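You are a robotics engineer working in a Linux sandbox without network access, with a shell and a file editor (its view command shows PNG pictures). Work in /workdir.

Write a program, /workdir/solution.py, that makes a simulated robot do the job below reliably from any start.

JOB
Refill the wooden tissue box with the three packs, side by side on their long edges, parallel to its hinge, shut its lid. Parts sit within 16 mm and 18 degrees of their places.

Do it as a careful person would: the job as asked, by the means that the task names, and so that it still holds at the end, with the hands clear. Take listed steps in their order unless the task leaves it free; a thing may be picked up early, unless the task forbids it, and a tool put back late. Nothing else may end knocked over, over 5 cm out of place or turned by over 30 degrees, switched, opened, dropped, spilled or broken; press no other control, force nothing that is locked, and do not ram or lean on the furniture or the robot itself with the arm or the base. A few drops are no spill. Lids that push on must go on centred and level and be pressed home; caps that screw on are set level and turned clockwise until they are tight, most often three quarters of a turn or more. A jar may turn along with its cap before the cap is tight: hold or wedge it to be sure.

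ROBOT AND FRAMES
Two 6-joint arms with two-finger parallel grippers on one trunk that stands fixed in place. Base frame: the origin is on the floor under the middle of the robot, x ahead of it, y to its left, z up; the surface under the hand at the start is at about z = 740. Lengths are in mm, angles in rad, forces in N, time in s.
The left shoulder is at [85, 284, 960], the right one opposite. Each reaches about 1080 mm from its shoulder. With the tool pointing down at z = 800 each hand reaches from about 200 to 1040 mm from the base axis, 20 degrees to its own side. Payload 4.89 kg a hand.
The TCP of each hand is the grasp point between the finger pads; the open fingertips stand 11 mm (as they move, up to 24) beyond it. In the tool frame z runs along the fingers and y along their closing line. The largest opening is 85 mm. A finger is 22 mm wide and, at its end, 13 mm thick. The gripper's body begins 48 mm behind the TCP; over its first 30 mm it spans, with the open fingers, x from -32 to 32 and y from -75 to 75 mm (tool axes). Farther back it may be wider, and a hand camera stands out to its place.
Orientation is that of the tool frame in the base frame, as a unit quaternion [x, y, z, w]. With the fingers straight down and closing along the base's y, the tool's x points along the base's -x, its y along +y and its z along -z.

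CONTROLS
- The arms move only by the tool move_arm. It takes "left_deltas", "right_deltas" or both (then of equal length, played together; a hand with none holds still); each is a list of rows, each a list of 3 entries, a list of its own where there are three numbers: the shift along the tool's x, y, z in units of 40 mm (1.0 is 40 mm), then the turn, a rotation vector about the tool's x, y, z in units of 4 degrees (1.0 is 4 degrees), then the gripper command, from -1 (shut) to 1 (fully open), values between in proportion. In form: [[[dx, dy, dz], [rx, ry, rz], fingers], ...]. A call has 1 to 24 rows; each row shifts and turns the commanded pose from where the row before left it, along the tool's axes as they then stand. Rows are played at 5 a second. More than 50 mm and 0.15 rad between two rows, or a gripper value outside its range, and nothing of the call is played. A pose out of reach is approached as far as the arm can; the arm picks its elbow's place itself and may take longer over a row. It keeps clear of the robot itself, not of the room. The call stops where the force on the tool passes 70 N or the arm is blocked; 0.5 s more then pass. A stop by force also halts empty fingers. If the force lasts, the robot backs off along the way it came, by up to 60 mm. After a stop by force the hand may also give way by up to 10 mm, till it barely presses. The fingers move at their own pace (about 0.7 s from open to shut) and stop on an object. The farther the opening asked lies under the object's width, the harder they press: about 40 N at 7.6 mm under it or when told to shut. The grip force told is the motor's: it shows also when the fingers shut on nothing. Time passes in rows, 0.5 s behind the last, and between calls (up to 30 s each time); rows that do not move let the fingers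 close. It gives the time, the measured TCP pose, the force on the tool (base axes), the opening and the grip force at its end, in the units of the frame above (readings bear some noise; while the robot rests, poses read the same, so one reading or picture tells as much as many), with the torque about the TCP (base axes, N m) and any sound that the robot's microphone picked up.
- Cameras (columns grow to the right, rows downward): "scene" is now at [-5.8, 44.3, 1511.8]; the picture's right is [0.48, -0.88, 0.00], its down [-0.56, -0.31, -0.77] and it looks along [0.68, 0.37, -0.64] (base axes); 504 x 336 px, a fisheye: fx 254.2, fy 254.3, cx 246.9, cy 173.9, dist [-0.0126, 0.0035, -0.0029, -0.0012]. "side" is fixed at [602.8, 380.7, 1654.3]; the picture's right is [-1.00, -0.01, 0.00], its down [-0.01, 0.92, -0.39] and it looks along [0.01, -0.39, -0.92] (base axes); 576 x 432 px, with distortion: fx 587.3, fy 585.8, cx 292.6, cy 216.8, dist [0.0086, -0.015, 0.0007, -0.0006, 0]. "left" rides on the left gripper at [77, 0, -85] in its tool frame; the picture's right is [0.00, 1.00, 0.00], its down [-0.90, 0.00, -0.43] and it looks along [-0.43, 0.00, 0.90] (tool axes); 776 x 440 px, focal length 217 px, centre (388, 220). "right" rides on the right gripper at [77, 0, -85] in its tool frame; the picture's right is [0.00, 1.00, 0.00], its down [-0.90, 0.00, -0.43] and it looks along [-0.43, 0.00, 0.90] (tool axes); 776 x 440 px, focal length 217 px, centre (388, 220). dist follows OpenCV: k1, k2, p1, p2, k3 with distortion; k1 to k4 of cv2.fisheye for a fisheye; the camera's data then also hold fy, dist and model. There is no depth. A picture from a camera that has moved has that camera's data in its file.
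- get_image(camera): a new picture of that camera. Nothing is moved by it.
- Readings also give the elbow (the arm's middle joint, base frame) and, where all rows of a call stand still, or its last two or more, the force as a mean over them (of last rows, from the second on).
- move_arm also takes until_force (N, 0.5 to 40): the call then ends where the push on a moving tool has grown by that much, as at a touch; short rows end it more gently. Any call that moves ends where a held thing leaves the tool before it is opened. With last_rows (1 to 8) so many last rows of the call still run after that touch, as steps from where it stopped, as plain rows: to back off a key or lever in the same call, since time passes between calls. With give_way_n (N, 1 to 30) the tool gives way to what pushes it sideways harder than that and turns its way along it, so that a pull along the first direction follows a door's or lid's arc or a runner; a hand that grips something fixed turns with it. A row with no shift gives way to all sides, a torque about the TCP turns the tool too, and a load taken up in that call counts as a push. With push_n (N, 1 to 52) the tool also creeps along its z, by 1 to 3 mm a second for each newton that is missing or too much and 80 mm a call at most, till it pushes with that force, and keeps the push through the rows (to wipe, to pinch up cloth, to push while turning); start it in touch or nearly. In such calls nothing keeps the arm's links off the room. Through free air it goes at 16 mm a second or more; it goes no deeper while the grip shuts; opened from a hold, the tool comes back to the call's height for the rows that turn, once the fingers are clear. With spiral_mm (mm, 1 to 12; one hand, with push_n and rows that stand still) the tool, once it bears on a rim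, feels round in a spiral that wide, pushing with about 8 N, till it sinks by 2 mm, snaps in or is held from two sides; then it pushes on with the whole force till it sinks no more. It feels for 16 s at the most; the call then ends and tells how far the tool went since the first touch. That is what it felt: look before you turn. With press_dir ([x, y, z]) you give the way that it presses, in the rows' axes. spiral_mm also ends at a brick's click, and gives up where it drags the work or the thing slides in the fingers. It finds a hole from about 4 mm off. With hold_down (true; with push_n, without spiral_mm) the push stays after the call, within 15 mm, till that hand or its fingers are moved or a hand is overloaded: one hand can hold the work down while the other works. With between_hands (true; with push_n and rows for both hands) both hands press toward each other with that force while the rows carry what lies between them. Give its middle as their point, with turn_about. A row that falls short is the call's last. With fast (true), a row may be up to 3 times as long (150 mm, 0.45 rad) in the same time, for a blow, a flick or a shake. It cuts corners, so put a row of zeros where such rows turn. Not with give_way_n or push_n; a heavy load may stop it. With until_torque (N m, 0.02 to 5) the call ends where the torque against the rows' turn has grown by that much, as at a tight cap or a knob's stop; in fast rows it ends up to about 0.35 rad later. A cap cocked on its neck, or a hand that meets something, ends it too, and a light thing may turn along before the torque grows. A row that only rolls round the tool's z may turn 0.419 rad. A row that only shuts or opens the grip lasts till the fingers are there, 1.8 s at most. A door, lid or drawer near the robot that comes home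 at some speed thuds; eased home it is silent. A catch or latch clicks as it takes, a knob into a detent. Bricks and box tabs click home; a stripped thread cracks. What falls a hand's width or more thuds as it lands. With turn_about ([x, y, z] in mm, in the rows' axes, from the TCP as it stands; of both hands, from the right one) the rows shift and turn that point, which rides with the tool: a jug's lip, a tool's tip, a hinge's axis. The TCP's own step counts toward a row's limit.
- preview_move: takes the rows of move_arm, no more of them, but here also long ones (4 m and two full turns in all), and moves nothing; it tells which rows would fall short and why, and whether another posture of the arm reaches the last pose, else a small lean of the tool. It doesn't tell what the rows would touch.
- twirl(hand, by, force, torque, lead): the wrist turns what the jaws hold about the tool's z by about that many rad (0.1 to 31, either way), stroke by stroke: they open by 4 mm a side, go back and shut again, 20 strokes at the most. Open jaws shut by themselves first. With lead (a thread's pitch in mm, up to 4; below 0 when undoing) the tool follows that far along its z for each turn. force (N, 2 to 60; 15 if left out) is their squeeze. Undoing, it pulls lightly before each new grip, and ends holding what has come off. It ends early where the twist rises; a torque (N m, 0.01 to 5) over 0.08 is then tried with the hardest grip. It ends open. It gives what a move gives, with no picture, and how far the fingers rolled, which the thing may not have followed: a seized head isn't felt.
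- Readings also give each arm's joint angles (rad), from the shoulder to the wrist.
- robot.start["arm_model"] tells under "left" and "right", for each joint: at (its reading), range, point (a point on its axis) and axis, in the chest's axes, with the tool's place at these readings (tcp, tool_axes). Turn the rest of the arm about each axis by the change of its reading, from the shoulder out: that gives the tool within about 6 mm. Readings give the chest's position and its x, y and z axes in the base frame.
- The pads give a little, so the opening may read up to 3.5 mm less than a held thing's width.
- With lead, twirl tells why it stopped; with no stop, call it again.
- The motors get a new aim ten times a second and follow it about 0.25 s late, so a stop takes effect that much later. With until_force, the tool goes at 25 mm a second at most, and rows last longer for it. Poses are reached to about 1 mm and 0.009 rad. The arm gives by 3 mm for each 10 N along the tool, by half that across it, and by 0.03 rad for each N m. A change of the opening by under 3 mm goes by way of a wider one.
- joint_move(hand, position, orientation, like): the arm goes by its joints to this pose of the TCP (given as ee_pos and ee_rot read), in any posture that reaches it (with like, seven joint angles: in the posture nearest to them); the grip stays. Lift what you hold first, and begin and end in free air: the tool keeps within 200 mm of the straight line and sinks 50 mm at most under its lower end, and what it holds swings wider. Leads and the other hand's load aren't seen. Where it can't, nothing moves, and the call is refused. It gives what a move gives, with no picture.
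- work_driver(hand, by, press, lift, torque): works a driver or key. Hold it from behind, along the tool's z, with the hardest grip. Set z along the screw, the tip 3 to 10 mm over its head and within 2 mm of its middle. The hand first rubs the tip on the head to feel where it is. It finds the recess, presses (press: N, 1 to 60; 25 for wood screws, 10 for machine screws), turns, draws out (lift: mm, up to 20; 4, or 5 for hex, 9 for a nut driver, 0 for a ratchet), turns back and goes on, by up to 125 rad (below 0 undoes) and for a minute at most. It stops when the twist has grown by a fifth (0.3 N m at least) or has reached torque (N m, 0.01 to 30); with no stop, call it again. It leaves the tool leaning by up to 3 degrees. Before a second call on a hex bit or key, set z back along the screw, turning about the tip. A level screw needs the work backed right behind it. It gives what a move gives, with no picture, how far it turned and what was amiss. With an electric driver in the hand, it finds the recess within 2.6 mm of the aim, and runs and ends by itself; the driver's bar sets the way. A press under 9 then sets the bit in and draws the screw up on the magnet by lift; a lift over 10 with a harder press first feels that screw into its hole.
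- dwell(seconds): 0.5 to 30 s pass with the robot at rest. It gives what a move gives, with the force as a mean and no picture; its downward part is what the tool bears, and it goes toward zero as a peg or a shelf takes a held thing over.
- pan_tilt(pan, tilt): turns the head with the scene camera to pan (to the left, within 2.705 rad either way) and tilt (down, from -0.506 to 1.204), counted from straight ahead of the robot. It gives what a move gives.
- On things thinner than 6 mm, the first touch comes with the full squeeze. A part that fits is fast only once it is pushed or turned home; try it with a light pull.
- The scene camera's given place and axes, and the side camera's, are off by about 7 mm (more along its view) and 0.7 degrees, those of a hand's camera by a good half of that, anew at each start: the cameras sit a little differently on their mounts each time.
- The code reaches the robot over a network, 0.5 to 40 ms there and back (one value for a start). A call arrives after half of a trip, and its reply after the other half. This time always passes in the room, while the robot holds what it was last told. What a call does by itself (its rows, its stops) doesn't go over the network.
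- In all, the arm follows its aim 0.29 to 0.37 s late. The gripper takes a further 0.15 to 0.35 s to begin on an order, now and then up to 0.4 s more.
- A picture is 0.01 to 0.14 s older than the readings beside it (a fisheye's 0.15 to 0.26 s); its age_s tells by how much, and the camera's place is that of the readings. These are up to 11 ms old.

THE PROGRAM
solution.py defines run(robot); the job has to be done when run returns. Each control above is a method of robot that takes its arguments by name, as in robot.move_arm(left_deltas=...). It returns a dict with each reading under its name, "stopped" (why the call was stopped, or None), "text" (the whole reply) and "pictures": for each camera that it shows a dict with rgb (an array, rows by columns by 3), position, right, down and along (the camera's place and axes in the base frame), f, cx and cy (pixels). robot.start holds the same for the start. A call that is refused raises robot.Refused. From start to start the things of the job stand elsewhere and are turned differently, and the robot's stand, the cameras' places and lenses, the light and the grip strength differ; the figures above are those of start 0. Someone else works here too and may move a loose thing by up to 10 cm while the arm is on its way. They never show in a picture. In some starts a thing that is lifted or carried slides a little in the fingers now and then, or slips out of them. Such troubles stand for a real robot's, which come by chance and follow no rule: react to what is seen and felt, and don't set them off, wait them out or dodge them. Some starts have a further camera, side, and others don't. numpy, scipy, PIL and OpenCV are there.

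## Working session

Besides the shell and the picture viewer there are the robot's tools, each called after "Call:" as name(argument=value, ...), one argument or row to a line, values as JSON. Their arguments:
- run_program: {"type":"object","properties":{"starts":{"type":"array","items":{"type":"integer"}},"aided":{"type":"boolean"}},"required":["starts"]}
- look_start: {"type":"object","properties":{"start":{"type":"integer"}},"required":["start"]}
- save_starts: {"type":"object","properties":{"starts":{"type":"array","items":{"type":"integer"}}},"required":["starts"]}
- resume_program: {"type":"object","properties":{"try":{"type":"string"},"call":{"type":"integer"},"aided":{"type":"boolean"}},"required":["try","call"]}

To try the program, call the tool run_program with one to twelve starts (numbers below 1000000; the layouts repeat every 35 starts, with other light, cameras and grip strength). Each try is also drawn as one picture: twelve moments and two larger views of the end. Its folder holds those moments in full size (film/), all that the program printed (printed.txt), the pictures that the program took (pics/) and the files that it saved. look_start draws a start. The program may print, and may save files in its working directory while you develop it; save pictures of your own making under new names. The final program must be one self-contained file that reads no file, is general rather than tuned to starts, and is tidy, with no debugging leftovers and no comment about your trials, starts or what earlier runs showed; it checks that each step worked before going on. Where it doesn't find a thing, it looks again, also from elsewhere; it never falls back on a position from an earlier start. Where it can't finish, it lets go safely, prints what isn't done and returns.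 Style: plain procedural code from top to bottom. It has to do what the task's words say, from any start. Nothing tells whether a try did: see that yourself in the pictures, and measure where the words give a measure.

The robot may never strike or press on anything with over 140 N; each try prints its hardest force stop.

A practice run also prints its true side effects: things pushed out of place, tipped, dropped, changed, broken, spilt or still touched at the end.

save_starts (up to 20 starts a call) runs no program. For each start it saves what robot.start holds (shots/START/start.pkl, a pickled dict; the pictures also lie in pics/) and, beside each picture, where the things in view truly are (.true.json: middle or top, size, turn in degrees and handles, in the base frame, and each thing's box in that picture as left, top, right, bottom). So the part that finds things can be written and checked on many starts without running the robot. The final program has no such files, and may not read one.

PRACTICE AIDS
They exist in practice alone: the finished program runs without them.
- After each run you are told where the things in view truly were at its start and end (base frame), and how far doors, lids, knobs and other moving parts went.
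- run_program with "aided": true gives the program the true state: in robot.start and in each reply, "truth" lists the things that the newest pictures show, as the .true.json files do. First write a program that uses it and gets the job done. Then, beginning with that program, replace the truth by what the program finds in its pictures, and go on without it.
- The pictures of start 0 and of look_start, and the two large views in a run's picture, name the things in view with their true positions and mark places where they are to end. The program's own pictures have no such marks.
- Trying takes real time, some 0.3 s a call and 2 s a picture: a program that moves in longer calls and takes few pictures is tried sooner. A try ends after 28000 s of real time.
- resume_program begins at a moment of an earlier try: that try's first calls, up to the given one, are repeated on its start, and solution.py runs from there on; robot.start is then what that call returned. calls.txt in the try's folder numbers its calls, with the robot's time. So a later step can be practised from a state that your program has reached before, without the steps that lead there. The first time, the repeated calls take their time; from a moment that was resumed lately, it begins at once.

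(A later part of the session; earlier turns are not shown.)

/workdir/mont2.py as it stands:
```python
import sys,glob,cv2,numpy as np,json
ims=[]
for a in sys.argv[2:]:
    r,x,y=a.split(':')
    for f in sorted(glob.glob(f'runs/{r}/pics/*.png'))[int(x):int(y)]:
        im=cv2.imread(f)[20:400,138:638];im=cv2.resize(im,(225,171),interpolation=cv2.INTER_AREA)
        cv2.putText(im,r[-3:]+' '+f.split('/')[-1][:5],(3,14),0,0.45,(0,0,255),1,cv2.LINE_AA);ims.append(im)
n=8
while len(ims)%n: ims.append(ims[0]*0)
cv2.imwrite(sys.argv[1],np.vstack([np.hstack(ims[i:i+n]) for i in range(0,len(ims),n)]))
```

View /workdir/pics/m.png

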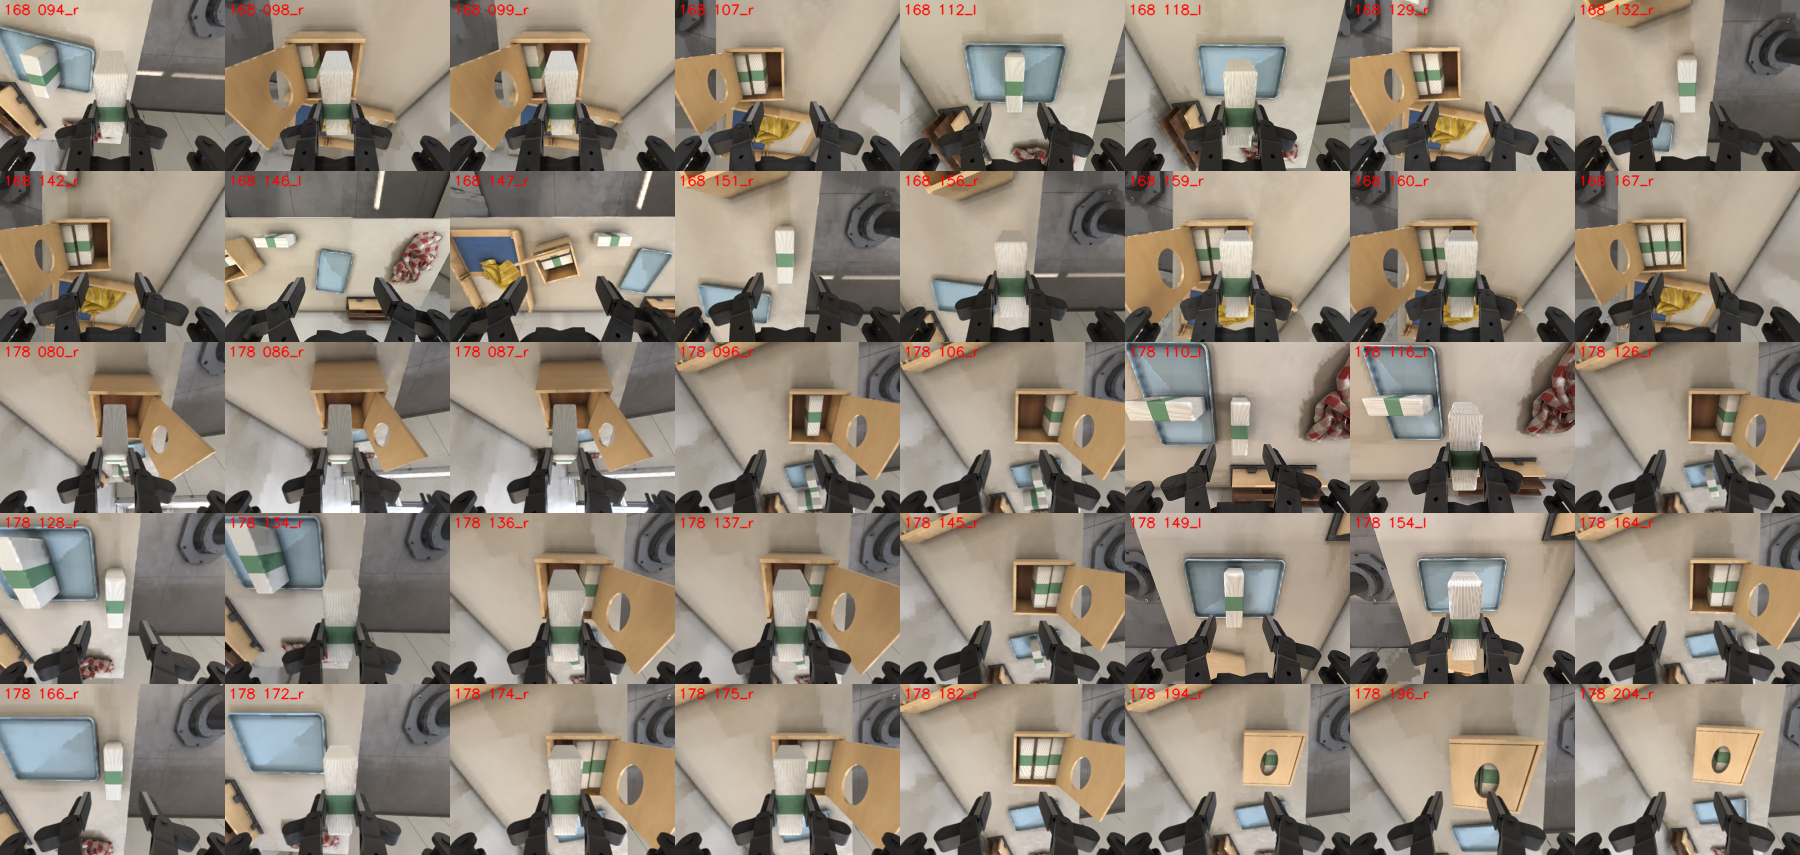

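View /workdir/pics/n.png

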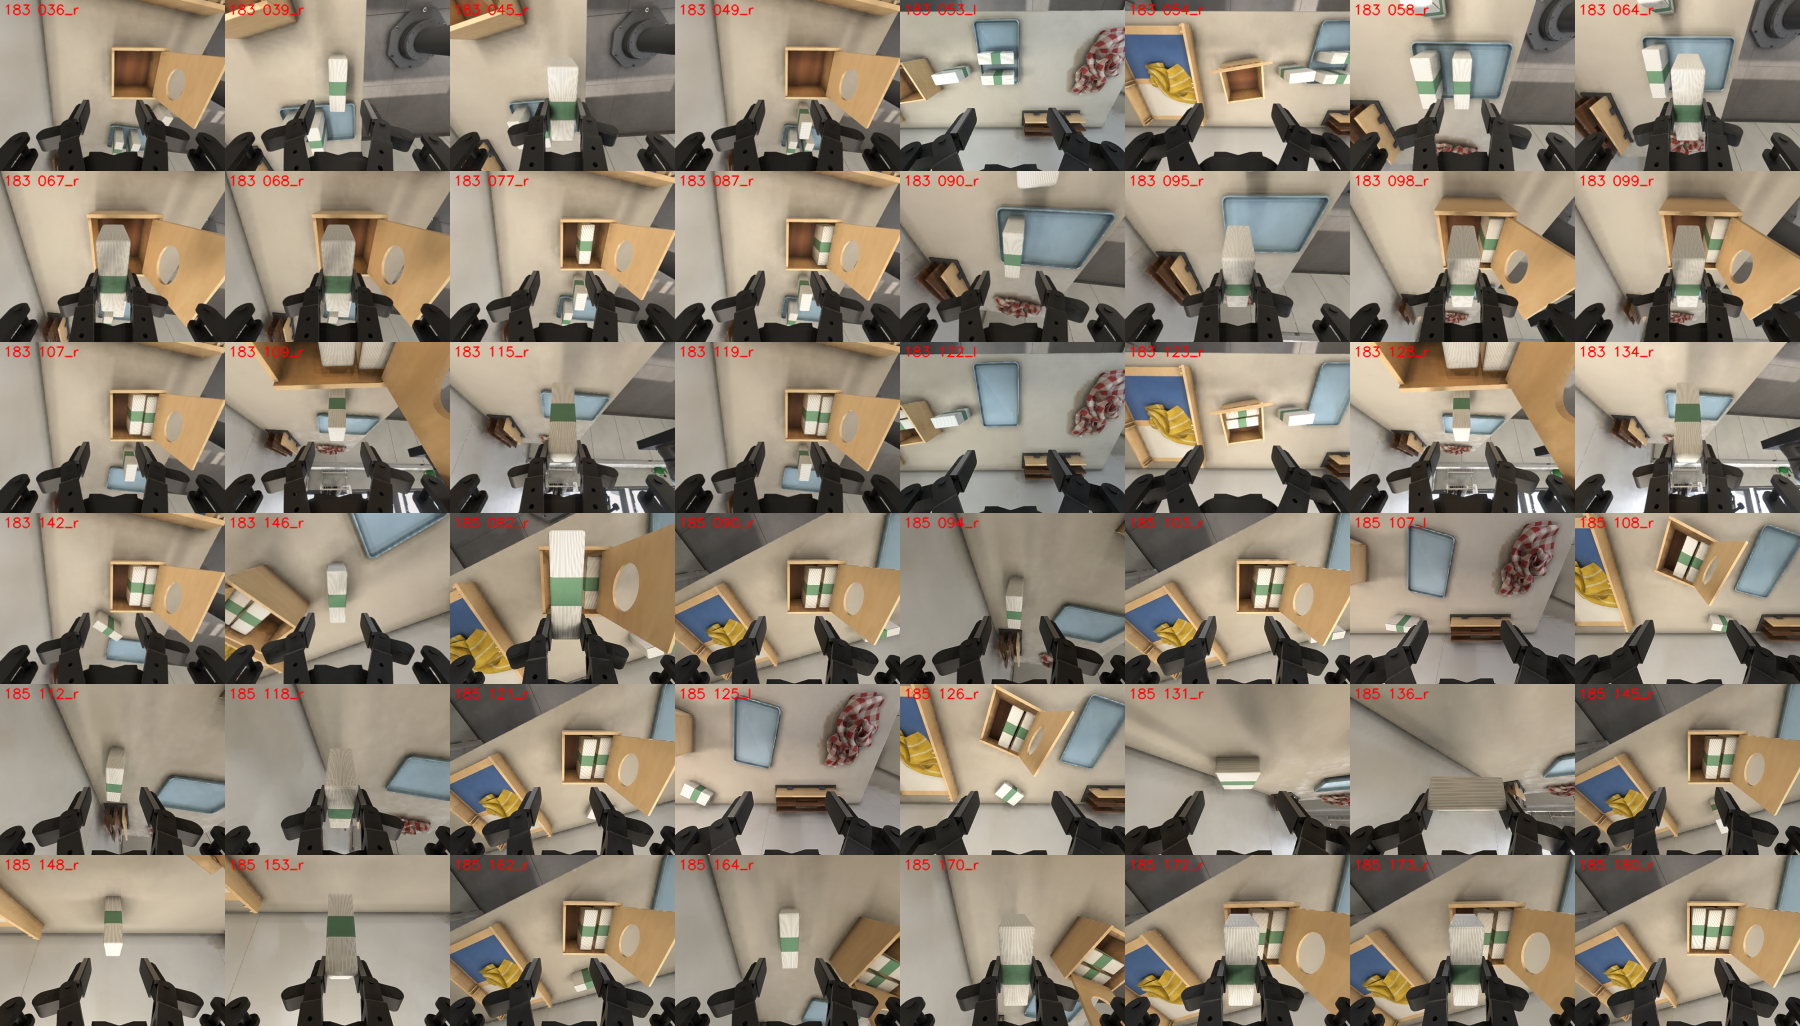

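Call:
run_program(
  starts=[198,199,200,201,202,203,204,205,206,207,208,209],
)

```text
start 198: the program ran to its end; ended at 279 s after 102 calls; force stops 0; side effects: none; picture: runs/056_start198/film.png
truly, at the start (base frame, mm): wooden tissue box middle [845.0, -111.0, 786.0], turned 101.0 degrees; tissue pack middle [664.0, 80.0, 776.0], turned -45.0 degrees; tissue pack middle [826.0, 218.0, 780.0], turned -101.0 degrees; tissue pack middle [865.0, 48.0, 776.0], turned -124.0 degrees; tissue box lid middle [849.0, -111.0, 829.0], turned to -0.0 degrees (shut 0.0, open 104.0); blue stock tray middle [826.0, 218.0, 748.0], turned -101.0 degrees; red checked tea towel middle [790.0, 538.0, 759.0]
truly, at the end (base frame, mm): wooden tissue box middle [834.0, -116.0, 786.0], turned 102.0 degrees; tissue pack middle [792.0, -121.0, 781.0], turned 102.0 degrees; tissue pack middle [869.0, -112.0, 781.0], turned -77.0 degrees; tissue pack middle [830.0, -117.0, 781.0], turned -78.0 degrees; red checked tea towel middle [790.0, 538.0, 759.0]; yellow dish cloth middle [846.0, -414.0, 762.0]; bamboo linen crate middle [850.0, -440.0, 765.0], turned -90.0 degrees
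truly, parts that move: tissue box lid turns from 0 (shut) to 104 (open) degrees: -0 at the start, -0 to 104 on the way, -0 at the end
Done: the three packs are in the box and its lid is shut.

start 199: the program ran to its end; ended at 302 s after 104 calls; force stops 0; side effects: none; picture: runs/056_start199/film.png
truly, at the start (base frame, mm): wooden tissue box middle [868.0, -148.0, 786.0], turned -10.0 degrees; tissue pack middle [823.0, 191.0, 780.0], turned 83.0 degrees; tissue pack middle [802.0, 25.0, 776.0], turned 108.0 degrees; tissue pack middle [931.0, 187.0, 780.0], turned -90.0 degrees; red checked tea towel middle [840.0, 538.0, 759.0]; tissue box lid middle [867.0, -152.0, 829.0], turned to -0.0 degrees (shut 0.0, open 104.0)
truly, at the end (base frame, mm): wooden tissue box middle [868.0, -140.0, 786.0], turned -9.0 degrees; tissue pack middle [867.0, -137.0, 781.0], turned -10.0 degrees; tissue pack middle [874.0, -102.0, 781.0], turned 171.0 degrees; tissue pack middle [860.0, -173.0, 781.0], turned -7.0 degrees; red checked tea towel middle [840.0, 538.0, 759.0]
truly, parts that move: tissue box lid turns from 0 (shut) to 104 (open) degrees: -0 at the start, -0 to 104 on the way, -0 at the end
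Done: the three packs are in the box and its lid is shut.

start 200: the program ran to its end; ended at 278 s after 104 calls; force stops 0; side effects: none; picture: runs/056_start200/film.png
truly, at the start (base frame, mm): wooden tissue box middle [820.0, -170.0, 786.0], turned 56.0 degrees; tissue pack middle [722.0, 13.0, 776.0], turned -147.0 degrees; tissue pack middle [777.0, 207.0, 780.0], turned -114.0 degrees; tissue pack middle [855.0, 5.0, 776.0], turned 2.0 degrees; tissue box lid middle [823.0, -173.0, 829.0], turned to -0.0 degrees (shut 0.0, open 104.0); blue stock tray middle [777.0, 207.0, 748.0], turned -114.0 degrees
truly, at the end (base frame, mm): wooden tissue box middle [809.0, -165.0, 786.0], turned 57.0 degrees; tissue pack middle [773.0, -144.0, 781.0], turned -123.0 degrees; tissue pack middle [837.0, -185.0, 781.0], turned -123.0 degrees; tissue pack middle [805.0, -162.0, 781.0], turned 57.0 degrees; red checked tea towel middle [790.0, 538.0, 759.0]; yellow dish cloth middle [846.0, -414.0, 762.0]; bamboo linen crate middle [850.0, -440.0, 765.0], turned -90.0 degrees
truly, parts that move: tissue box lid turns from 0 (shut) to 104 (open) degrees: -0 at the start, -0 to 104 on the way, -0 at the end
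Done: the three packs are in the box and its lid is shut.

start 201: the program ran to its end; ended at 366 s after 118 calls; force stops 0; side effects: none; picture: runs/056_start201/film.png
truly, at the start (base frame, mm): wooden tissue box middle [833.0, -208.0, 786.0], turned 16.0 degrees; tissue pack middle [719.0, -6.0, 776.0], turned -64.0 degrees; tissue pack middle [875.0, 104.0, 780.0], turned -104.0 degrees; tissue pack middle [939.0, 88.0, 780.0], turned -104.0 degrees; tissue box lid middle [834.0, -212.0, 829.0], turned to -0.0 degrees (shut 0.0, open 104.0); red checked tea towel middle [840.0, 438.0, 759.0]
truly, at the end (base frame, mm): wooden tissue box middle [828.0, -199.0, 786.0], turned 17.0 degrees; tissue pack middle [816.0, -160.0, 781.0], turned 17.0 degrees; tissue pack middle [826.0, -196.0, 781.0], turned -163.0 degrees; tissue pack middle [839.0, -232.0, 781.0], turned -163.0 degrees; red checked tea towel middle [840.0, 438.0, 759.0]
truly, parts that move: tissue box lid turns from 0 (shut) to 104 (open) degrees: -0 at the start, -0 to 104 on the way, -0 at the end
Done: the three packs are in the box and its lid is shut.

start 202: the program ran to its end; ended at 295 s after 106 calls; force stops 0; side effects: none; picture: runs/056_start202/film.png
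truly, at the start (base frame, mm): wooden tissue box middle [728.0, -278.0, 786.0], turned -73.0 degrees; tissue pack middle [641.0, -33.0, 776.0], turned 106.0 degrees; tissue pack middle [737.0, 48.0, 780.0], turned -98.0 degrees; tissue pack middle [947.0, -124.0, 776.0], turned -120.0 degrees; tissue box lid middle [724.0, -279.0, 829.0], turned to -0.0 degrees (shut 0.0, open 104.0); blue stock tray middle [778.0, 47.0, 748.0], turned -98.0 degrees; yellow dish cloth middle [796.0, -564.0, 762.0]; red checked tea towel middle [740.0, 388.0, 759.0]
truly, at the end (base frame, mm): wooden tissue box middle [737.0, -273.0, 786.0], turned -72.0 degrees; tissue pack middle [737.0, -272.0, 781.0], turned -71.0 degrees; tissue pack middle [775.0, -260.0, 781.0], turned 108.0 degrees; tissue pack middle [704.0, -284.0, 781.0], turned 108.0 degrees; red checked tea towel middle [740.0, 388.0, 759.0]; tissue box lid middle [733.0, -274.0, 829.0], turned to -0.0 degrees (shut 0.0, open 104.0); yellow dish cloth middle [796.0, -564.0, 762.0]; bamboo linen crate middle [800.0, -590.0, 765.0], turned -90.0 degrees
truly, parts that move: tissue box lid turns from 0 (shut) to 104 (open) degrees: -0 at the start, -0 to 104 on the way, -0 at the end
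Done: the three packs are in the box and its lid is shut.

start 203: the program ran to its end; ended at 460 s after 155 calls; force stops 0; side effects: none; picture: runs/056_start203/film.png
truly, at the start (base frame, mm): wooden tissue box middle [895.0, -153.0, 786.0], turned 106.0 degrees; tissue pack middle [780.0, 180.0, 776.0], turned -88.0 degrees; tissue pack middle [942.0, 206.0, 780.0], turned -100.0 degrees; tissue pack middle [873.0, 24.0, 776.0], turned 47.0 degrees; tissue box lid middle [899.0, -152.0, 829.0], turned to -0.0 degrees (shut 0.0, open 104.0)
truly, at the end (base frame, mm): wooden tissue box middle [893.0, -154.0, 786.0], turned 108.0 degrees; tissue pack middle [886.0, -154.0, 781.0], turned 109.0 degrees; tissue pack middle [928.0, -142.0, 781.0], turned -72.0 degrees; tissue pack middle [854.0, -169.0, 781.0], turned -72.0 degrees
truly, parts that move: tissue box lid turns from 0 (shut) to 104 (open) degrees: -0 at the start, -0 to 104 on the way, -0 at the end
Done: the three packs are in the box and its lid is shut.

start 204: the program ran to its end; ended at 305 s after 104 calls; force stops 0; side effects: none; picture: runs/056_start204/film.png
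truly, at the start (base frame, mm): wooden tissue box middle [726.0, -114.0, 786.0], turned -39.0 degrees; tissue pack middle [673.0, 93.0, 780.0], turned -74.0 degrees; tissue pack middle [750.0, 101.0, 780.0], turned 141.0 degrees; tissue pack middle [923.0, 89.0, 776.0], turned -107.0 degrees; tissue box lid middle [723.0, -117.0, 829.0], turned to -0.0 degrees (shut 0.0, open 104.0); blue stock tray middle [736.0, 111.0, 748.0], turned -74.0 degrees; red checked tea towel middle [740.0, 438.0, 759.0]; yellow dish cloth middle [796.0, -514.0, 762.0]
truly, at the end (base frame, mm): wooden tissue box middle [732.0, -106.0, 786.0], turned -38.0 degrees; tissue pack middle [732.0, -100.0, 781.0], turned 141.0 degrees; tissue pack middle [757.0, -74.0, 781.0], turned 142.0 degrees; tissue pack middle [711.0, -134.0, 781.0], turned 142.0 degrees; red checked tea towel middle [740.0, 438.0, 759.0]; yellow dish cloth middle [796.0, -514.0, 762.0]; bamboo linen crate middle [800.0, -540.0, 765.0], turned -90.0 degrees
truly, parts that move: tissue box lid turns from 0 (shut) to 104 (open) degrees: -0 at the start, -0 to 104 on the way, -0 at the end
Done: the three packs are in the box and its lid is shut.

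start 205: the program ran to its end; ended at 315 s after 115 calls; force stops 0; side effects: none; picture: runs/056_start205/film.png
truly, at the start (base frame, mm): wooden tissue box middle [791.0, -190.0, 786.0], turned -161.0 degrees; tissue pack middle [764.0, 139.0, 780.0], turned -84.0 degrees; tissue pack middle [827.0, -38.0, 776.0], turned 4.0 degrees; tissue pack middle [983.0, -29.0, 776.0], turned 103.0 degrees; tissue box lid middle [790.0, -186.0, 829.0], turned to -0.0 degrees (shut 0.0, open 104.0); blue stock tray middle [830.0, 146.0, 748.0], turned -84.0 degrees; red checked tea towel middle [790.0, 488.0, 759.0]
truly, at the end (base frame, mm): wooden tissue box middle [796.0, -199.0, 786.0], turned -159.0 degrees; tissue pack middle [796.0, -204.0, 781.0], turned -159.0 degrees; tissue pack middle [810.0, -238.0, 781.0], turned 21.0 degrees; tissue pack middle [784.0, -168.0, 781.0], turned 20.0 degrees; red checked tea towel middle [790.0, 488.0, 759.0]; yellow dish cloth middle [846.0, -464.0, 762.0]; bamboo linen crate middle [850.0, -490.0, 765.0], turned -90.0 degrees
truly, parts that move: tissue box lid turns from 0 (shut) to 104 (open) degrees: -0 at the start, -0 to 104 on the way, -0 at the end
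Done: the three packs are in the box and its lid is shut.

start 206: the program ran to its end; ended at 294 s after 103 calls; force stops 0; side effects: none; picture: runs/056_start206/film.png
truly, at the start (base frame, mm): wooden tissue box middle [768.0, -96.0, 786.0], turned -178.0 degrees; tissue pack middle [694.0, 41.0, 776.0], turned -160.0 degrees; tissue pack middle [787.0, 165.0, 780.0], turned 78.0 degrees; tissue pack middle [940.0, 31.0, 776.0], turned 127.0 degrees; red checked tea towel middle [740.0, 538.0, 759.0]; tissue box lid middle [768.0, -92.0, 829.0], turned to -0.0 degrees (shut 0.0, open 104.0); blue stock tray middle [736.0, 185.0, 748.0], turned -103.0 degrees; yellow dish cloth middle [796.0, -414.0, 762.0]; pale divider middle [953.0, 410.0, 774.0], turned -90.0 degrees; bamboo linen crate middle [800.0, -440.0, 765.0], turned -90.0 degrees; dark end board middle [985.0, 410.0, 782.0], turned -90.0 degrees; board stand middle [985.0, 410.0, 752.0], turned -90.0 degrees; dark end board middle [1017.0, 410.0, 782.0], turned -90.0 degrees
truly, at the end (base frame, mm): wooden tissue box middle [770.0, -101.0, 786.0], turned -178.0 degrees; tissue pack middle [771.0, -142.0, 781.0], turned -178.0 degrees; tissue pack middle [768.0, -103.0, 781.0], turned 2.0 degrees; tissue pack middle [767.0, -67.0, 781.0], turned 179.0 degrees; red checked tea towel middle [740.0, 538.0, 759.0]; yellow dish cloth middle [796.0, -414.0, 762.0]; bamboo linen crate middle [800.0, -440.0, 765.0], turned -90.0 degrees
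truly, parts that move: tissue box lid turns from 0 (shut) to 104 (open) degrees: -0 at the start, -0 to 104 on the way, -0 at the end
Done: the three packs are in the box and its lid is shut.

start 207: the program ran to its end; ended at 316 s after 99 calls; force stops 0; side effects: none; picture: runs/056_start207/film.png
truly, at the start (base frame, mm): wooden tissue box middle [799.0, -254.0, 786.0], turned 35.0 degrees; tissue pack middle [743.0, -113.0, 776.0], turned -165.0 degrees; tissue pack middle [765.0, 50.0, 780.0], turned 134.0 degrees; tissue pack middle [965.0, -124.0, 776.0], turned 92.0 degrees; blue stock tray middle [726.0, 65.0, 748.0], turned -91.0 degrees; tissue box lid middle [801.0, -258.0, 829.0], turned to -0.0 degrees (shut 0.0, open 104.0); red checked tea towel middle [740.0, 388.0, 759.0]
truly, at the end (base frame, mm): wooden tissue box middle [794.0, -249.0, 786.0], turned 36.0 degrees; tissue pack middle [787.0, -249.0, 781.0], turned -141.0 degrees; tissue pack middle [770.0, -217.0, 781.0], turned -143.0 degrees; tissue pack middle [814.0, -277.0, 781.0], turned 37.0 degrees; red checked tea towel middle [740.0, 388.0, 759.0]; yellow dish cloth middle [796.0, -564.0, 762.0]; bamboo linen crate middle [800.0, -590.0, 765.0], turned -90.0 degrees; tissue box lid middle [796.0, -252.0, 829.0], turned to -0.0 degrees (shut 0.0, open 104.0)
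truly, parts that move: tissue box lid turns from 0 (shut) to 104 (open) degrees: -0 at the start, -0 to 104 on the way, -0 at the end
Done: the three packs are in the box and its lid is shut.

start 208: the program ran to its end; ended at 283 s after 104 calls; force stops 0; side effects: none; picture: runs/056_start208/film.png
truly, at the start (base frame, mm): wooden tissue box middle [841.0, -139.0, 786.0], turned -153.0 degrees; tissue pack middle [732.0, -4.0, 776.0], turned 15.0 degrees; tissue pack middle [812.0, 165.0, 780.0], turned -95.0 degrees; tissue pack middle [878.0, 160.0, 780.0], turned -95.0 degrees; tissue box lid middle [839.0, -135.0, 829.0], turned to -0.0 degrees (shut 0.0, open 104.0); blue stock tray middle [812.0, 165.0, 748.0], turned -95.0 degrees
truly, at the end (base frame, mm): wooden tissue box middle [846.0, -148.0, 786.0], turned -153.0 degrees; tissue pack middle [864.0, -185.0, 781.0], turned 26.0 degrees; tissue pack middle [846.0, -151.0, 781.0], turned -153.0 degrees; tissue pack middle [828.0, -120.0, 781.0], turned -157.0 degrees; red checked tea towel middle [790.0, 488.0, 759.0]; yellow dish cloth middle [846.0, -464.0, 762.0]; bamboo linen crate middle [850.0, -490.0, 765.0], turned -90.0 degrees
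truly, parts that move: tissue box lid turns from 0 (shut) to 104 (open) degrees: -0 at the start, -0 to 104 on the way, -0 at the end
Done: the three packs are in the box and its lid is shut.

start 209: the program ran to its end; ended at 318 s after 115 calls; force stops 0; side effects: none; picture: runs/056_start209/film.png
truly, at the start (base frame, mm): wooden tissue box middle [788.0, -216.0, 786.0], turned -157.0 degrees; tissue pack middle [739.0, -70.0, 776.0], turned 160.0 degrees; tissue pack middle [786.0, 64.0, 780.0], turned -93.0 degrees; tissue pack middle [974.0, 1.0, 776.0], turned -51.0 degrees; tissue box lid middle [787.0, -212.0, 829.0], turned to -0.0 degrees (shut 0.0, open 104.0); blue stock tray middle [786.0, 64.0, 748.0], turned -93.0 degrees
truly, at the end (base frame, mm): wooden tissue box middle [793.0, -223.0, 786.0], turned -157.0 degrees; tissue pack middle [808.0, -259.0, 781.0], turned -157.0 degrees; tissue pack middle [793.0, -227.0, 781.0], turned -157.0 degrees; tissue pack middle [778.0, -190.0, 781.0], turned 22.0 degrees; red checked tea towel middle [790.0, 438.0, 759.0]; yellow dish cloth middle [846.0, -514.0, 762.0]; bamboo linen crate middle [850.0, -540.0, 765.0], turned -90.0 degrees
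truly, parts that move: tissue box lid turns from 0 (shut) to 104 (open) degrees: -0 at the start, -0 to 104 on the way, -0 at the end
Done: the three packs are in the box and its lid is shut.
```

```bash
cd /workdir; cmp solution.py final_055.py && echo same; for d in runs/056_start*; do echo "$d $(ls $d/pics/*.png | wc -l) $(wc -l < $d/calls.txt) $(ls $d/pics/*.png | xargs -n1 basename | sed -E 's/[0-9]+_(.).*/\1/' | tr -d '\n')"; done
```

```text
same
runs/056_start198 29 102 lrsslrlrrrrrrrrrrrrrrrrrrrrrr
runs/056_start199 28 104 lrsslrlrrrrrrrrrrrrrrrllllrr
runs/056_start200 28 104 lrsslrlrrrrrrrrrrrrrrrrrrrrr
runs/056_start201 31 118 lrsslrlrrrrrrrrrrrrrrrllrrrrrrr
runs/056_start202 29 106 lrsslrlrrrrrrrrrrrrrrrrrrrrrr
runs/056_start203 41 155 lrsslrlrrrrrrrrrrrrrrrrlrrrrrrllrrrrrrrrr
runs/056_start204 28 104 lrsslrlrrrrrrrrrrrrrrrllllrr
runs/056_start205 31 115 lrsslrlrrrrrrrrrrrrrrrllrrrrrrr
runs/056_start206 28 103 lrsslrlrrrrrrrrrrllllrllllrr
runs/056_start207 28 99 lrsslrlrrrrrrrrrrrrrrrrrrrrr
runs/056_start208 28 104 lrsslrlrrrrrrrrrrrrrrrllllrr
runs/056_start209 31 115 lrsslrlrrrrrrrrrrrrrrrllrrrrrrr
```

Call:
run_program(
  starts=[210,211,212,213,214,215,216,217,218,219,220],
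)

```text
start 210: the program ran to its end; ended at 352 s after 114 calls; force stops 0; side effects: none; picture: runs/057_start210/film.png
truly, at the start (base frame, mm): wooden tissue box middle [707.0, -25.0, 786.0], turned -32.0 degrees; tissue pack middle [607.0, 205.0, 776.0], turned 100.0 degrees; tissue pack middle [768.0, 177.0, 780.0], turned -85.0 degrees; tissue pack middle [834.0, 184.0, 780.0], turned -85.0 degrees; tissue box lid middle [704.0, -29.0, 829.0], turned to -0.0 degrees (shut 0.0, open 104.0); blue stock tray middle [768.0, 177.0, 748.0], turned -85.0 degrees; red checked tea towel middle [740.0, 538.0, 759.0]
truly, at the end (base frame, mm): wooden tissue box middle [687.0, -110.0, 786.0], turned -29.0 degrees; tissue pack middle [707.0, -75.0, 781.0], turned -29.0 degrees; tissue pack middle [689.0, -102.0, 781.0], turned 151.0 degrees; tissue pack middle [671.0, -137.0, 781.0], turned -30.0 degrees; red checked tea towel middle [740.0, 538.0, 759.0]; yellow dish cloth middle [796.0, -414.0, 762.0]; bamboo linen crate middle [800.0, -440.0, 765.0], turned -90.0 degrees
truly, parts that move: tissue box lid turns from 0 (shut) to 104 (open) degrees: -0 at the start, -0 to 104 on the way, -0 at the end
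Done: the three packs are in the box and its lid is shut.

start 211: the program ran to its end; ended at 269 s after 101 calls; force stops 0; side effects: none; picture: runs/057_start211/film.png
truly, at the start (base frame, mm): wooden tissue box middle [792.0, -107.0, 786.0], turned -116.0 degrees; tissue pack middle [715.0, 109.0, 780.0], turned -87.0 degrees; tissue pack middle [781.0, 112.0, 780.0], turned -87.0 degrees; tissue pack middle [865.0, 103.0, 780.0], turned 94.0 degrees; tissue box lid middle [788.0, -105.0, 829.0], turned to -0.0 degrees (shut 0.0, open 104.0)
truly, at the end (base frame, mm): wooden tissue box middle [801.0, -109.0, 786.0], turned -115.0 degrees; tissue pack middle [836.0, -127.0, 781.0], turned -116.0 degrees; tissue pack middle [803.0, -111.0, 781.0], turned -116.0 degrees; tissue pack middle [768.0, -95.0, 781.0], turned 64.0 degrees; red checked tea towel middle [790.0, 438.0, 759.0]; yellow dish cloth middle [846.0, -514.0, 762.0]; bamboo linen crate middle [850.0, -540.0, 765.0], turned -90.0 degrees
truly, parts that move: tissue box lid turns from 0 (shut) to 104 (open) degrees: -0 at the start, -0 to 104 on the way, -0 at the end
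Done: the three packs are in the box and its lid is shut.

start 212: the program ran to its end; ended at 312 s after 111 calls; force stops 0; side effects: none; picture: runs/057_start212/film.png
truly, at the start (base frame, mm): wooden tissue box middle [745.0, -174.0, 786.0], turned -175.0 degrees; tissue pack middle [678.0, 51.0, 780.0], turned -81.0 degrees; tissue pack middle [743.0, 61.0, 780.0], turned -81.0 degrees; tissue pack middle [934.0, 29.0, 776.0], turned -56.0 degrees; tissue box lid middle [745.0, -170.0, 829.0], turned to -0.0 degrees (shut 0.0, open 104.0); blue stock tray middle [743.0, 61.0, 748.0], turned -81.0 degrees; red checked tea towel middle [740.0, 388.0, 759.0]
truly, at the end (base frame, mm): wooden tissue box middle [779.0, -141.0, 786.0], turned -178.0 degrees; tissue pack middle [781.0, -183.0, 781.0], turned -178.0 degrees; tissue pack middle [777.0, -143.0, 781.0], turned -179.0 degrees; tissue pack middle [776.0, -108.0, 781.0], turned 3.0 degrees; red checked tea towel middle [740.0, 388.0, 759.0]; yellow dish cloth middle [796.0, -564.0, 762.0]; bamboo linen crate middle [800.0, -590.0, 765.0], turned -90.0 degrees
truly, parts that move: tissue box lid turns from 0 (shut) to 104 (open) degrees: -0 at the start, -0 to 104 on the way, -0 at the end
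Done: the three packs are in the box and its lid is shut.

start 213: the program ran to its end; ended at 415 s after 152 calls; force stops 0; side effects: none; picture: runs/057_start213/film.png
truly, at the start (base frame, mm): wooden tissue box middle [882.0, -151.0, 786.0], turned 76.0 degrees; tissue pack middle [828.0, -16.0, 776.0], turned 151.0 degrees; tissue pack middle [905.0, 120.0, 780.0], turned -90.0 degrees; tissue pack middle [942.0, 250.0, 776.0], turned 0.0 degrees; tissue box lid middle [886.0, -152.0, 829.0], turned to -0.0 degrees (shut 0.0, open 104.0)
truly, at the end (base frame, mm): wooden tissue box middle [882.0, -154.0, 786.0], turned 75.0 degrees; tissue pack middle [842.0, -147.0, 781.0], turned -104.0 degrees; tissue pack middle [915.0, -165.0, 781.0], turned -104.0 degrees; tissue pack middle [875.0, -154.0, 781.0], turned -104.0 degrees
truly, parts that move: tissue box lid turns from 0 (shut) to 104 (open) degrees: -0 at the start, -0 to 104 on the way, -0 at the end
Done: the three packs are in the box and its lid is shut.

start 214: the program ran to its end; ended at 280 s after 100 calls; force stops 0; side effects: none; picture: runs/057_start214/film.png
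truly, at the start (base frame, mm): wooden tissue box middle [736.0, -198.0, 786.0], turned -75.0 degrees; tissue pack middle [666.0, 145.0, 780.0], turned -82.0 degrees; tissue pack middle [754.0, 185.0, 780.0], turned -16.0 degrees; tissue pack middle [724.0, 27.0, 776.0], turned -5.0 degrees; tissue box lid middle [732.0, -199.0, 829.0], turned to -0.0 degrees (shut 0.0, open 104.0); blue stock tray middle [731.0, 154.0, 748.0], turned -82.0 degrees
truly, at the end (base frame, mm): wooden tissue box middle [743.0, -194.0, 786.0], turned -75.0 degrees; tissue pack middle [708.0, -202.0, 781.0], turned 106.0 degrees; tissue pack middle [743.0, -193.0, 781.0], turned -75.0 degrees; tissue pack middle [781.0, -183.0, 781.0], turned -74.0 degrees; red checked tea towel middle [740.0, 488.0, 759.0]; yellow dish cloth middle [796.0, -464.0, 762.0]; bamboo linen crate middle [800.0, -490.0, 765.0], turned -90.0 degrees; tissue box lid middle [738.0, -195.0, 829.0], turned to -0.0 degrees (shut 0.0, open 104.0)
truly, parts that move: tissue box lid turns from 0 (shut) to 104 (open) degrees: -0 at the start, -0 to 104 on the way, -0 at the end
Done: the three packs are in the box and its lid is shut.

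start 215: the program ran to its end; ended at 346 s after 114 calls; force stops 0; side effects: none; picture: runs/057_start215/film.png
truly, at the start (base frame, mm): wooden tissue box middle [799.0, -207.0, 786.0], turned -56.0 degrees; tissue pack middle [720.0, 40.0, 776.0], turned -8.0 degrees; tissue pack middle [802.0, 159.0, 780.0], turned -69.0 degrees; tissue pack middle [923.0, -41.0, 776.0], turned -179.0 degrees; tissue box lid middle [795.0, -209.0, 829.0], turned to -0.0 degrees (shut 0.0, open 104.0); blue stock tray middle [802.0, 159.0, 748.0], turned -69.0 degrees
truly, at the end (base frame, mm): wooden tissue box middle [807.0, -200.0, 786.0], turned -54.0 degrees; tissue pack middle [840.0, -175.0, 781.0], turned -54.0 degrees; tissue pack middle [779.0, -221.0, 781.0], turned 124.0 degrees; tissue pack middle [812.0, -195.0, 781.0], turned 126.0 degrees; red checked tea towel middle [790.0, 488.0, 759.0]; yellow dish cloth middle [846.0, -464.0, 762.0]; bamboo linen crate middle [850.0, -490.0, 765.0], turned -90.0 degrees
truly, parts that move: tissue box lid turns from 0 (shut) to 104 (open) degrees: -0 at the start, -0 to 104 on the way, -0 at the end
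Done: the three packs are in the box and its lid is shut.

start 216: the program ran to its end; ended at 292 s after 100 calls; force stops 0; side effects: none; picture: runs/057_start216/film.png
truly, at the start (base frame, mm): wooden tissue box middle [752.0, -156.0, 786.0], turned -19.0 degrees; tissue pack middle [671.0, 56.0, 780.0], turned -84.0 degrees; tissue pack middle [761.0, 79.0, 780.0], turned 170.0 degrees; tissue pack middle [926.0, -46.0, 776.0], turned 47.0 degrees; red checked tea towel middle [740.0, 388.0, 759.0]; tissue box lid middle [750.0, -160.0, 829.0], turned to -0.0 degrees (shut 0.0, open 104.0); blue stock tray middle [737.0, 63.0, 748.0], turned -84.0 degrees; pale divider middle [953.0, 260.0, 774.0], turned -90.0 degrees; dark end board middle [985.0, 260.0, 782.0], turned -90.0 degrees
truly, at the end (base frame, mm): wooden tissue box middle [753.0, -146.0, 786.0], turned -19.0 degrees; tissue pack middle [753.0, -143.0, 781.0], turned 161.0 degrees; tissue pack middle [766.0, -109.0, 781.0], turned 161.0 degrees; tissue pack middle [741.0, -180.0, 781.0], turned 160.0 degrees; red checked tea towel middle [740.0, 388.0, 759.0]; yellow dish cloth middle [796.0, -564.0, 762.0]; bamboo linen crate middle [800.0, -590.0, 765.0], turned -90.0 degrees
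truly, parts that move: tissue box lid turns from 0 (shut) to 104 (open) degrees: -0 at the start, -0 to 104 on the way, -0 at the end
Done: the three packs are in the box and its lid is shut.

start 217: the program ran to its end; ended at 306 s after 107 calls; force stops 0; side effects: none; picture: runs/057_start217/film.png
truly, at the start (base frame, mm): wooden tissue box middle [794.0, -200.0, 786.0], turned 143.0 degrees; tissue pack middle [727.0, 153.0, 780.0], turned -96.0 degrees; tissue pack middle [759.0, -32.0, 776.0], turned 169.0 degrees; tissue pack middle [942.0, 81.0, 776.0], turned -83.0 degrees; tissue box lid middle [797.0, -197.0, 829.0], turned to -0.0 degrees (shut 0.0, open 104.0); blue stock tray middle [792.0, 147.0, 748.0], turned -96.0 degrees
truly, at the end (base frame, mm): wooden tissue box middle [789.0, -209.0, 786.0], turned 144.0 degrees; tissue pack middle [785.0, -212.0, 781.0], turned 145.0 degrees; tissue pack middle [764.0, -240.0, 781.0], turned 145.0 degrees; tissue pack middle [806.0, -179.0, 781.0], turned -35.0 degrees; red checked tea towel middle [790.0, 488.0, 759.0]; yellow dish cloth middle [846.0, -464.0, 762.0]; bamboo linen crate middle [850.0, -490.0, 765.0], turned -90.0 degrees
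truly, parts that move: tissue box lid turns from 0 (shut) to 104 (open) degrees: -0 at the start, -0 to 104 on the way, -0 at the end
Done: the three packs are in the box and its lid is shut.

start 218: the program ran to its end; ended at 312 s after 110 calls; force stops 0; side effects: none; picture: runs/057_start218/film.png
truly, at the start (base frame, mm): wooden tissue box middle [827.0, -131.0, 786.0], turned 100.0 degrees; tissue pack middle [681.0, 40.0, 776.0], turned 85.0 degrees; tissue pack middle [745.0, 183.0, 780.0], turned -89.0 degrees; tissue pack middle [811.0, 184.0, 780.0], turned -89.0 degrees; tissue box lid middle [831.0, -131.0, 829.0], turned to -0.0 degrees (shut 0.0, open 104.0); blue stock tray middle [745.0, 183.0, 748.0], turned -89.0 degrees
truly, at the end (base frame, mm): wooden tissue box middle [813.0, -45.0, 786.0], turned 98.0 degrees; tissue pack middle [773.0, -49.0, 781.0], turned 97.0 degrees; tissue pack middle [808.0, -48.0, 781.0], turned -83.0 degrees; tissue pack middle [846.0, -36.0, 781.0], turned 98.0 degrees; red checked tea towel middle [790.0, 538.0, 759.0]; yellow dish cloth middle [846.0, -414.0, 762.0]; bamboo linen crate middle [850.0, -440.0, 765.0], turned -90.0 degrees
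truly, parts that move: tissue box lid turns from 0 (shut) to 104 (open) degrees: -0 at the start, -0 to 104 on the way, -0 at the end
Done: the three packs are in the box and its lid is shut.

start 219: the program ran to its end; ended at 311 s after 105 calls; force stops 0; side effects: none; picture: runs/057_start219/film.png
truly, at the start (base frame, mm): wooden tissue box middle [797.0, -124.0, 786.0], turned 135.0 degrees; tissue pack middle [715.0, 207.0, 780.0], turned -81.0 degrees; tissue pack middle [780.0, 218.0, 780.0], turned -81.0 degrees; tissue pack middle [922.0, 61.0, 776.0], turned 48.0 degrees; tissue box lid middle [800.0, -121.0, 829.0], turned to -0.0 degrees (shut 0.0, open 104.0); red checked tea towel middle [740.0, 538.0, 759.0]; blue stock tray middle [780.0, 218.0, 748.0], turned -81.0 degrees
truly, at the end (base frame, mm): wooden tissue box middle [787.0, -133.0, 786.0], turned 136.0 degrees; tissue pack middle [758.0, -163.0, 781.0], turned 136.0 degrees; tissue pack middle [782.0, -131.0, 781.0], turned 137.0 degrees; tissue pack middle [812.0, -107.0, 781.0], turned -44.0 degrees; red checked tea towel middle [740.0, 538.0, 759.0]; yellow dish cloth middle [796.0, -414.0, 762.0]; bamboo linen crate middle [800.0, -440.0, 765.0], turned -90.0 degrees
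truly, parts that move: tissue box lid turns from 0 (shut) to 104 (open) degrees: -0 at the start, -0 to 104 on the way, -0 at the end
Done: the three packs are in the box and its lid is shut.

start 220: the program ran to its end; ended at 331 s after 100 calls; force stops 0; side effects: none; picture: runs/057_start220/film.png
truly, at the start (base frame, mm): wooden tissue box middle [709.0, -169.0, 786.0], turned -23.0 degrees; tissue pack middle [675.0, 131.0, 780.0], turned -104.0 degrees; tissue pack middle [772.0, -52.0, 776.0], turned 176.0 degrees; tissue pack middle [953.0, 2.0, 776.0], turned 87.0 degrees; tissue box lid middle [707.0, -173.0, 829.0], turned to -0.0 degrees (shut 0.0, open 104.0); yellow dish cloth middle [796.0, -514.0, 762.0]; bamboo linen crate middle [800.0, -540.0, 765.0], turned -90.0 degrees; blue stock tray middle [740.0, 115.0, 748.0], turned -104.0 degrees
truly, at the end (base frame, mm): wooden tissue box middle [713.0, -157.0, 786.0], turned -23.0 degrees; tissue pack middle [726.0, -118.0, 781.0], turned 158.0 degrees; tissue pack middle [716.0, -156.0, 781.0], turned 156.0 degrees; tissue pack middle [694.0, -191.0, 781.0], turned -25.0 degrees; red checked tea towel middle [740.0, 438.0, 759.0]; yellow dish cloth middle [796.0, -514.0, 762.0]; bamboo linen crate middle [800.0, -540.0, 765.0], turned -90.0 degrees
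truly, parts that move: tissue box lid turns from 0 (shut) to 104 (open) degrees: -0 at the start, -0 to 104 on the way, -0 at the end
Done: the three packs are in the box and its lid is shut.
```

```bash
cd /workdir; for d in runs/057_start*; do echo "$d $(ls $d/pics/*.png | wc -l) $(wc -l < $d/calls.txt) $(ls $d/pics/*.png | xargs -n1 basename | sed -E 's/[0-9]+_(.).*/\1/' | tr -d '\n')"; done; python3 mont2.py pics/m.png 056_start203:18:34 057_start210:7:15 057_start212:7:15 057_start218:7:15
```

```text
runs/057_start210 31 114 lrsslrlrrrrrrrrrrrrrrrrrrllllrr
runs/057_start211 28 101 lrsslrlrrrrrrrrrrrrrrrllllrr
runs/057_start212 31 111 lrsslrlrrrrrrrrrrrrrrrrrrllllrr
runs/057_start213 39 152 lrsslrlrrrrrrrrrrrrrllrrrrrrllrrrrrrrrr
runs/057_start214 28 100 lrsslrlrrrrrrrrrrrrrrrrrrrrr
runs/057_start215 33 114 lrsslrlrrrrrrrrrrrrrrrrrrrrrrrrrr
runs/057_start216 28 100 lrsslrlrrrrrrrrrrrrrrrrrrrrr
runs/057_start217 28 107 lrsslrlrrrrrrrrrrrrrrrllllrr
runs/057_start218 31 110 lrsslrlrrrrrrrrrrrrrrrrllllllrr
runs/057_start219 28 105 lrsslrlrrrrrrrrrrllllrllllrr
runs/057_start220 28 100 lrsslrlrrrrrrrrrrrrrrrrrrrrr
```

View /workdir/pics/m.png

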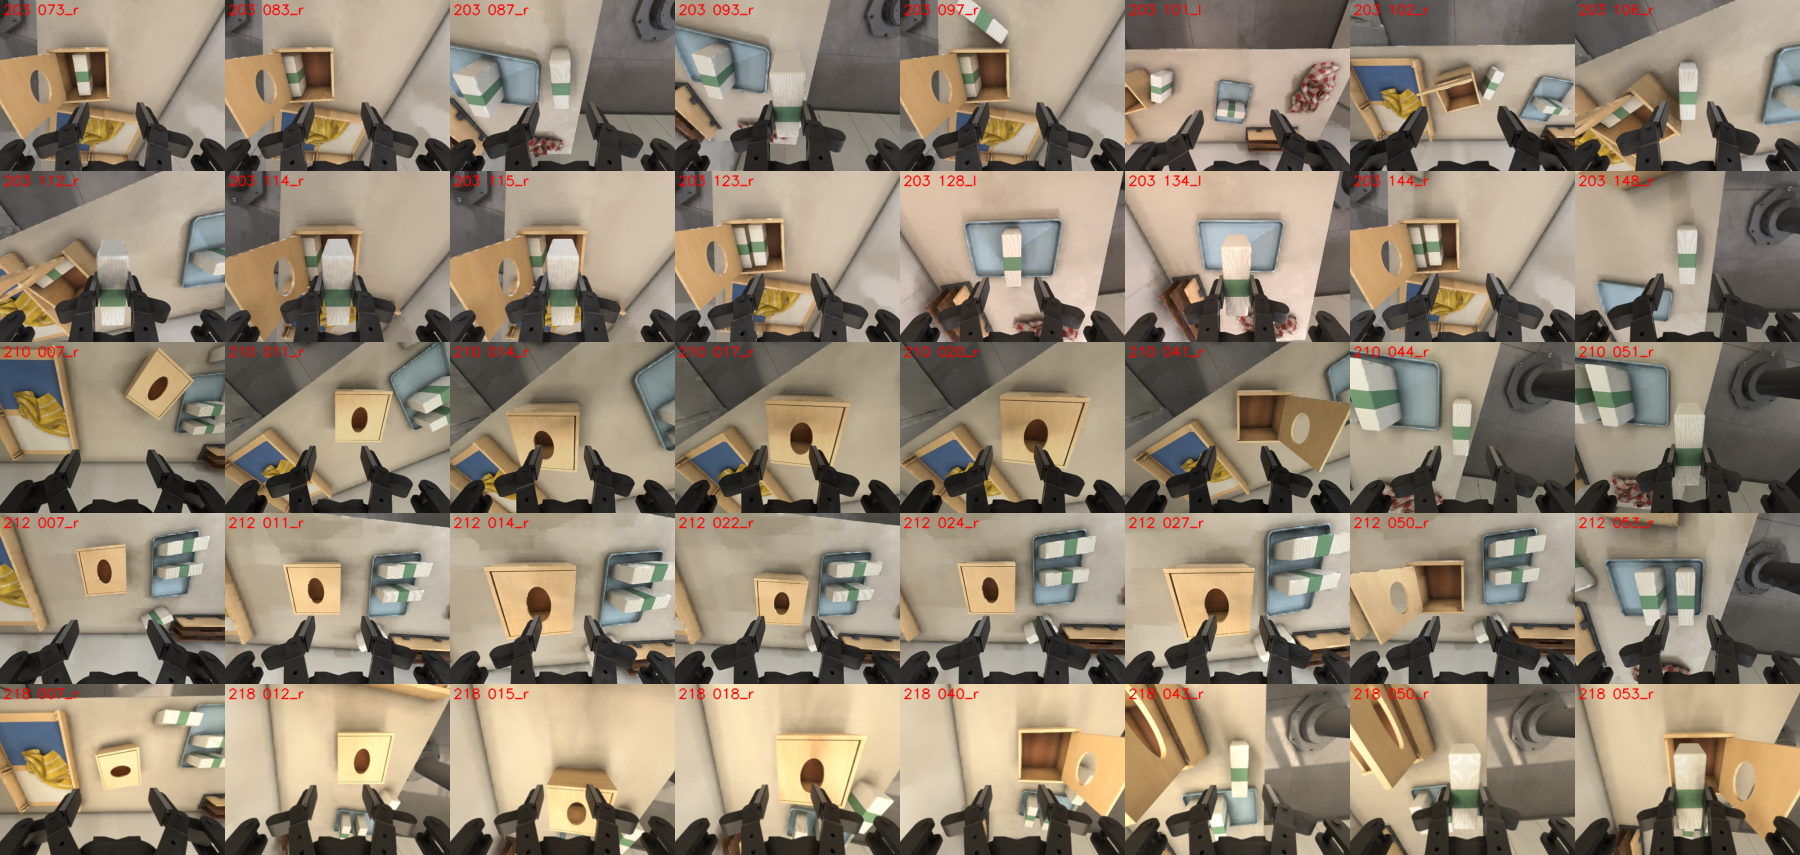

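```bash
cd /workdir && python3 mont2.py pics/m.png 057_start215:8:32 057_start218:20:28 056_start198:7:15 056_start202:7:15; sed -n 8,22p runs/057_start212/calls.txt | tr '\n' ';'; cat runs/057_start212/printed.txt
```

```text
8 31.3 s move_arm;9 31.3 s get_image;10 36.4 s move_arm;11 36.4 s get_image;12 41.3 s move_arm;13 42.3 s move_arm;14 44.2 s move_arm;15 46.2 s move_arm;16 48.3 s move_arm;17 48.3 s get_image;18 53.3 s move_arm;19 53.3 s get_image;20 58.7 s move_arm;21 58.7 s get_image;22 63.9 s move_arm;Done: the three packs are in the box and its lid is shut.
```

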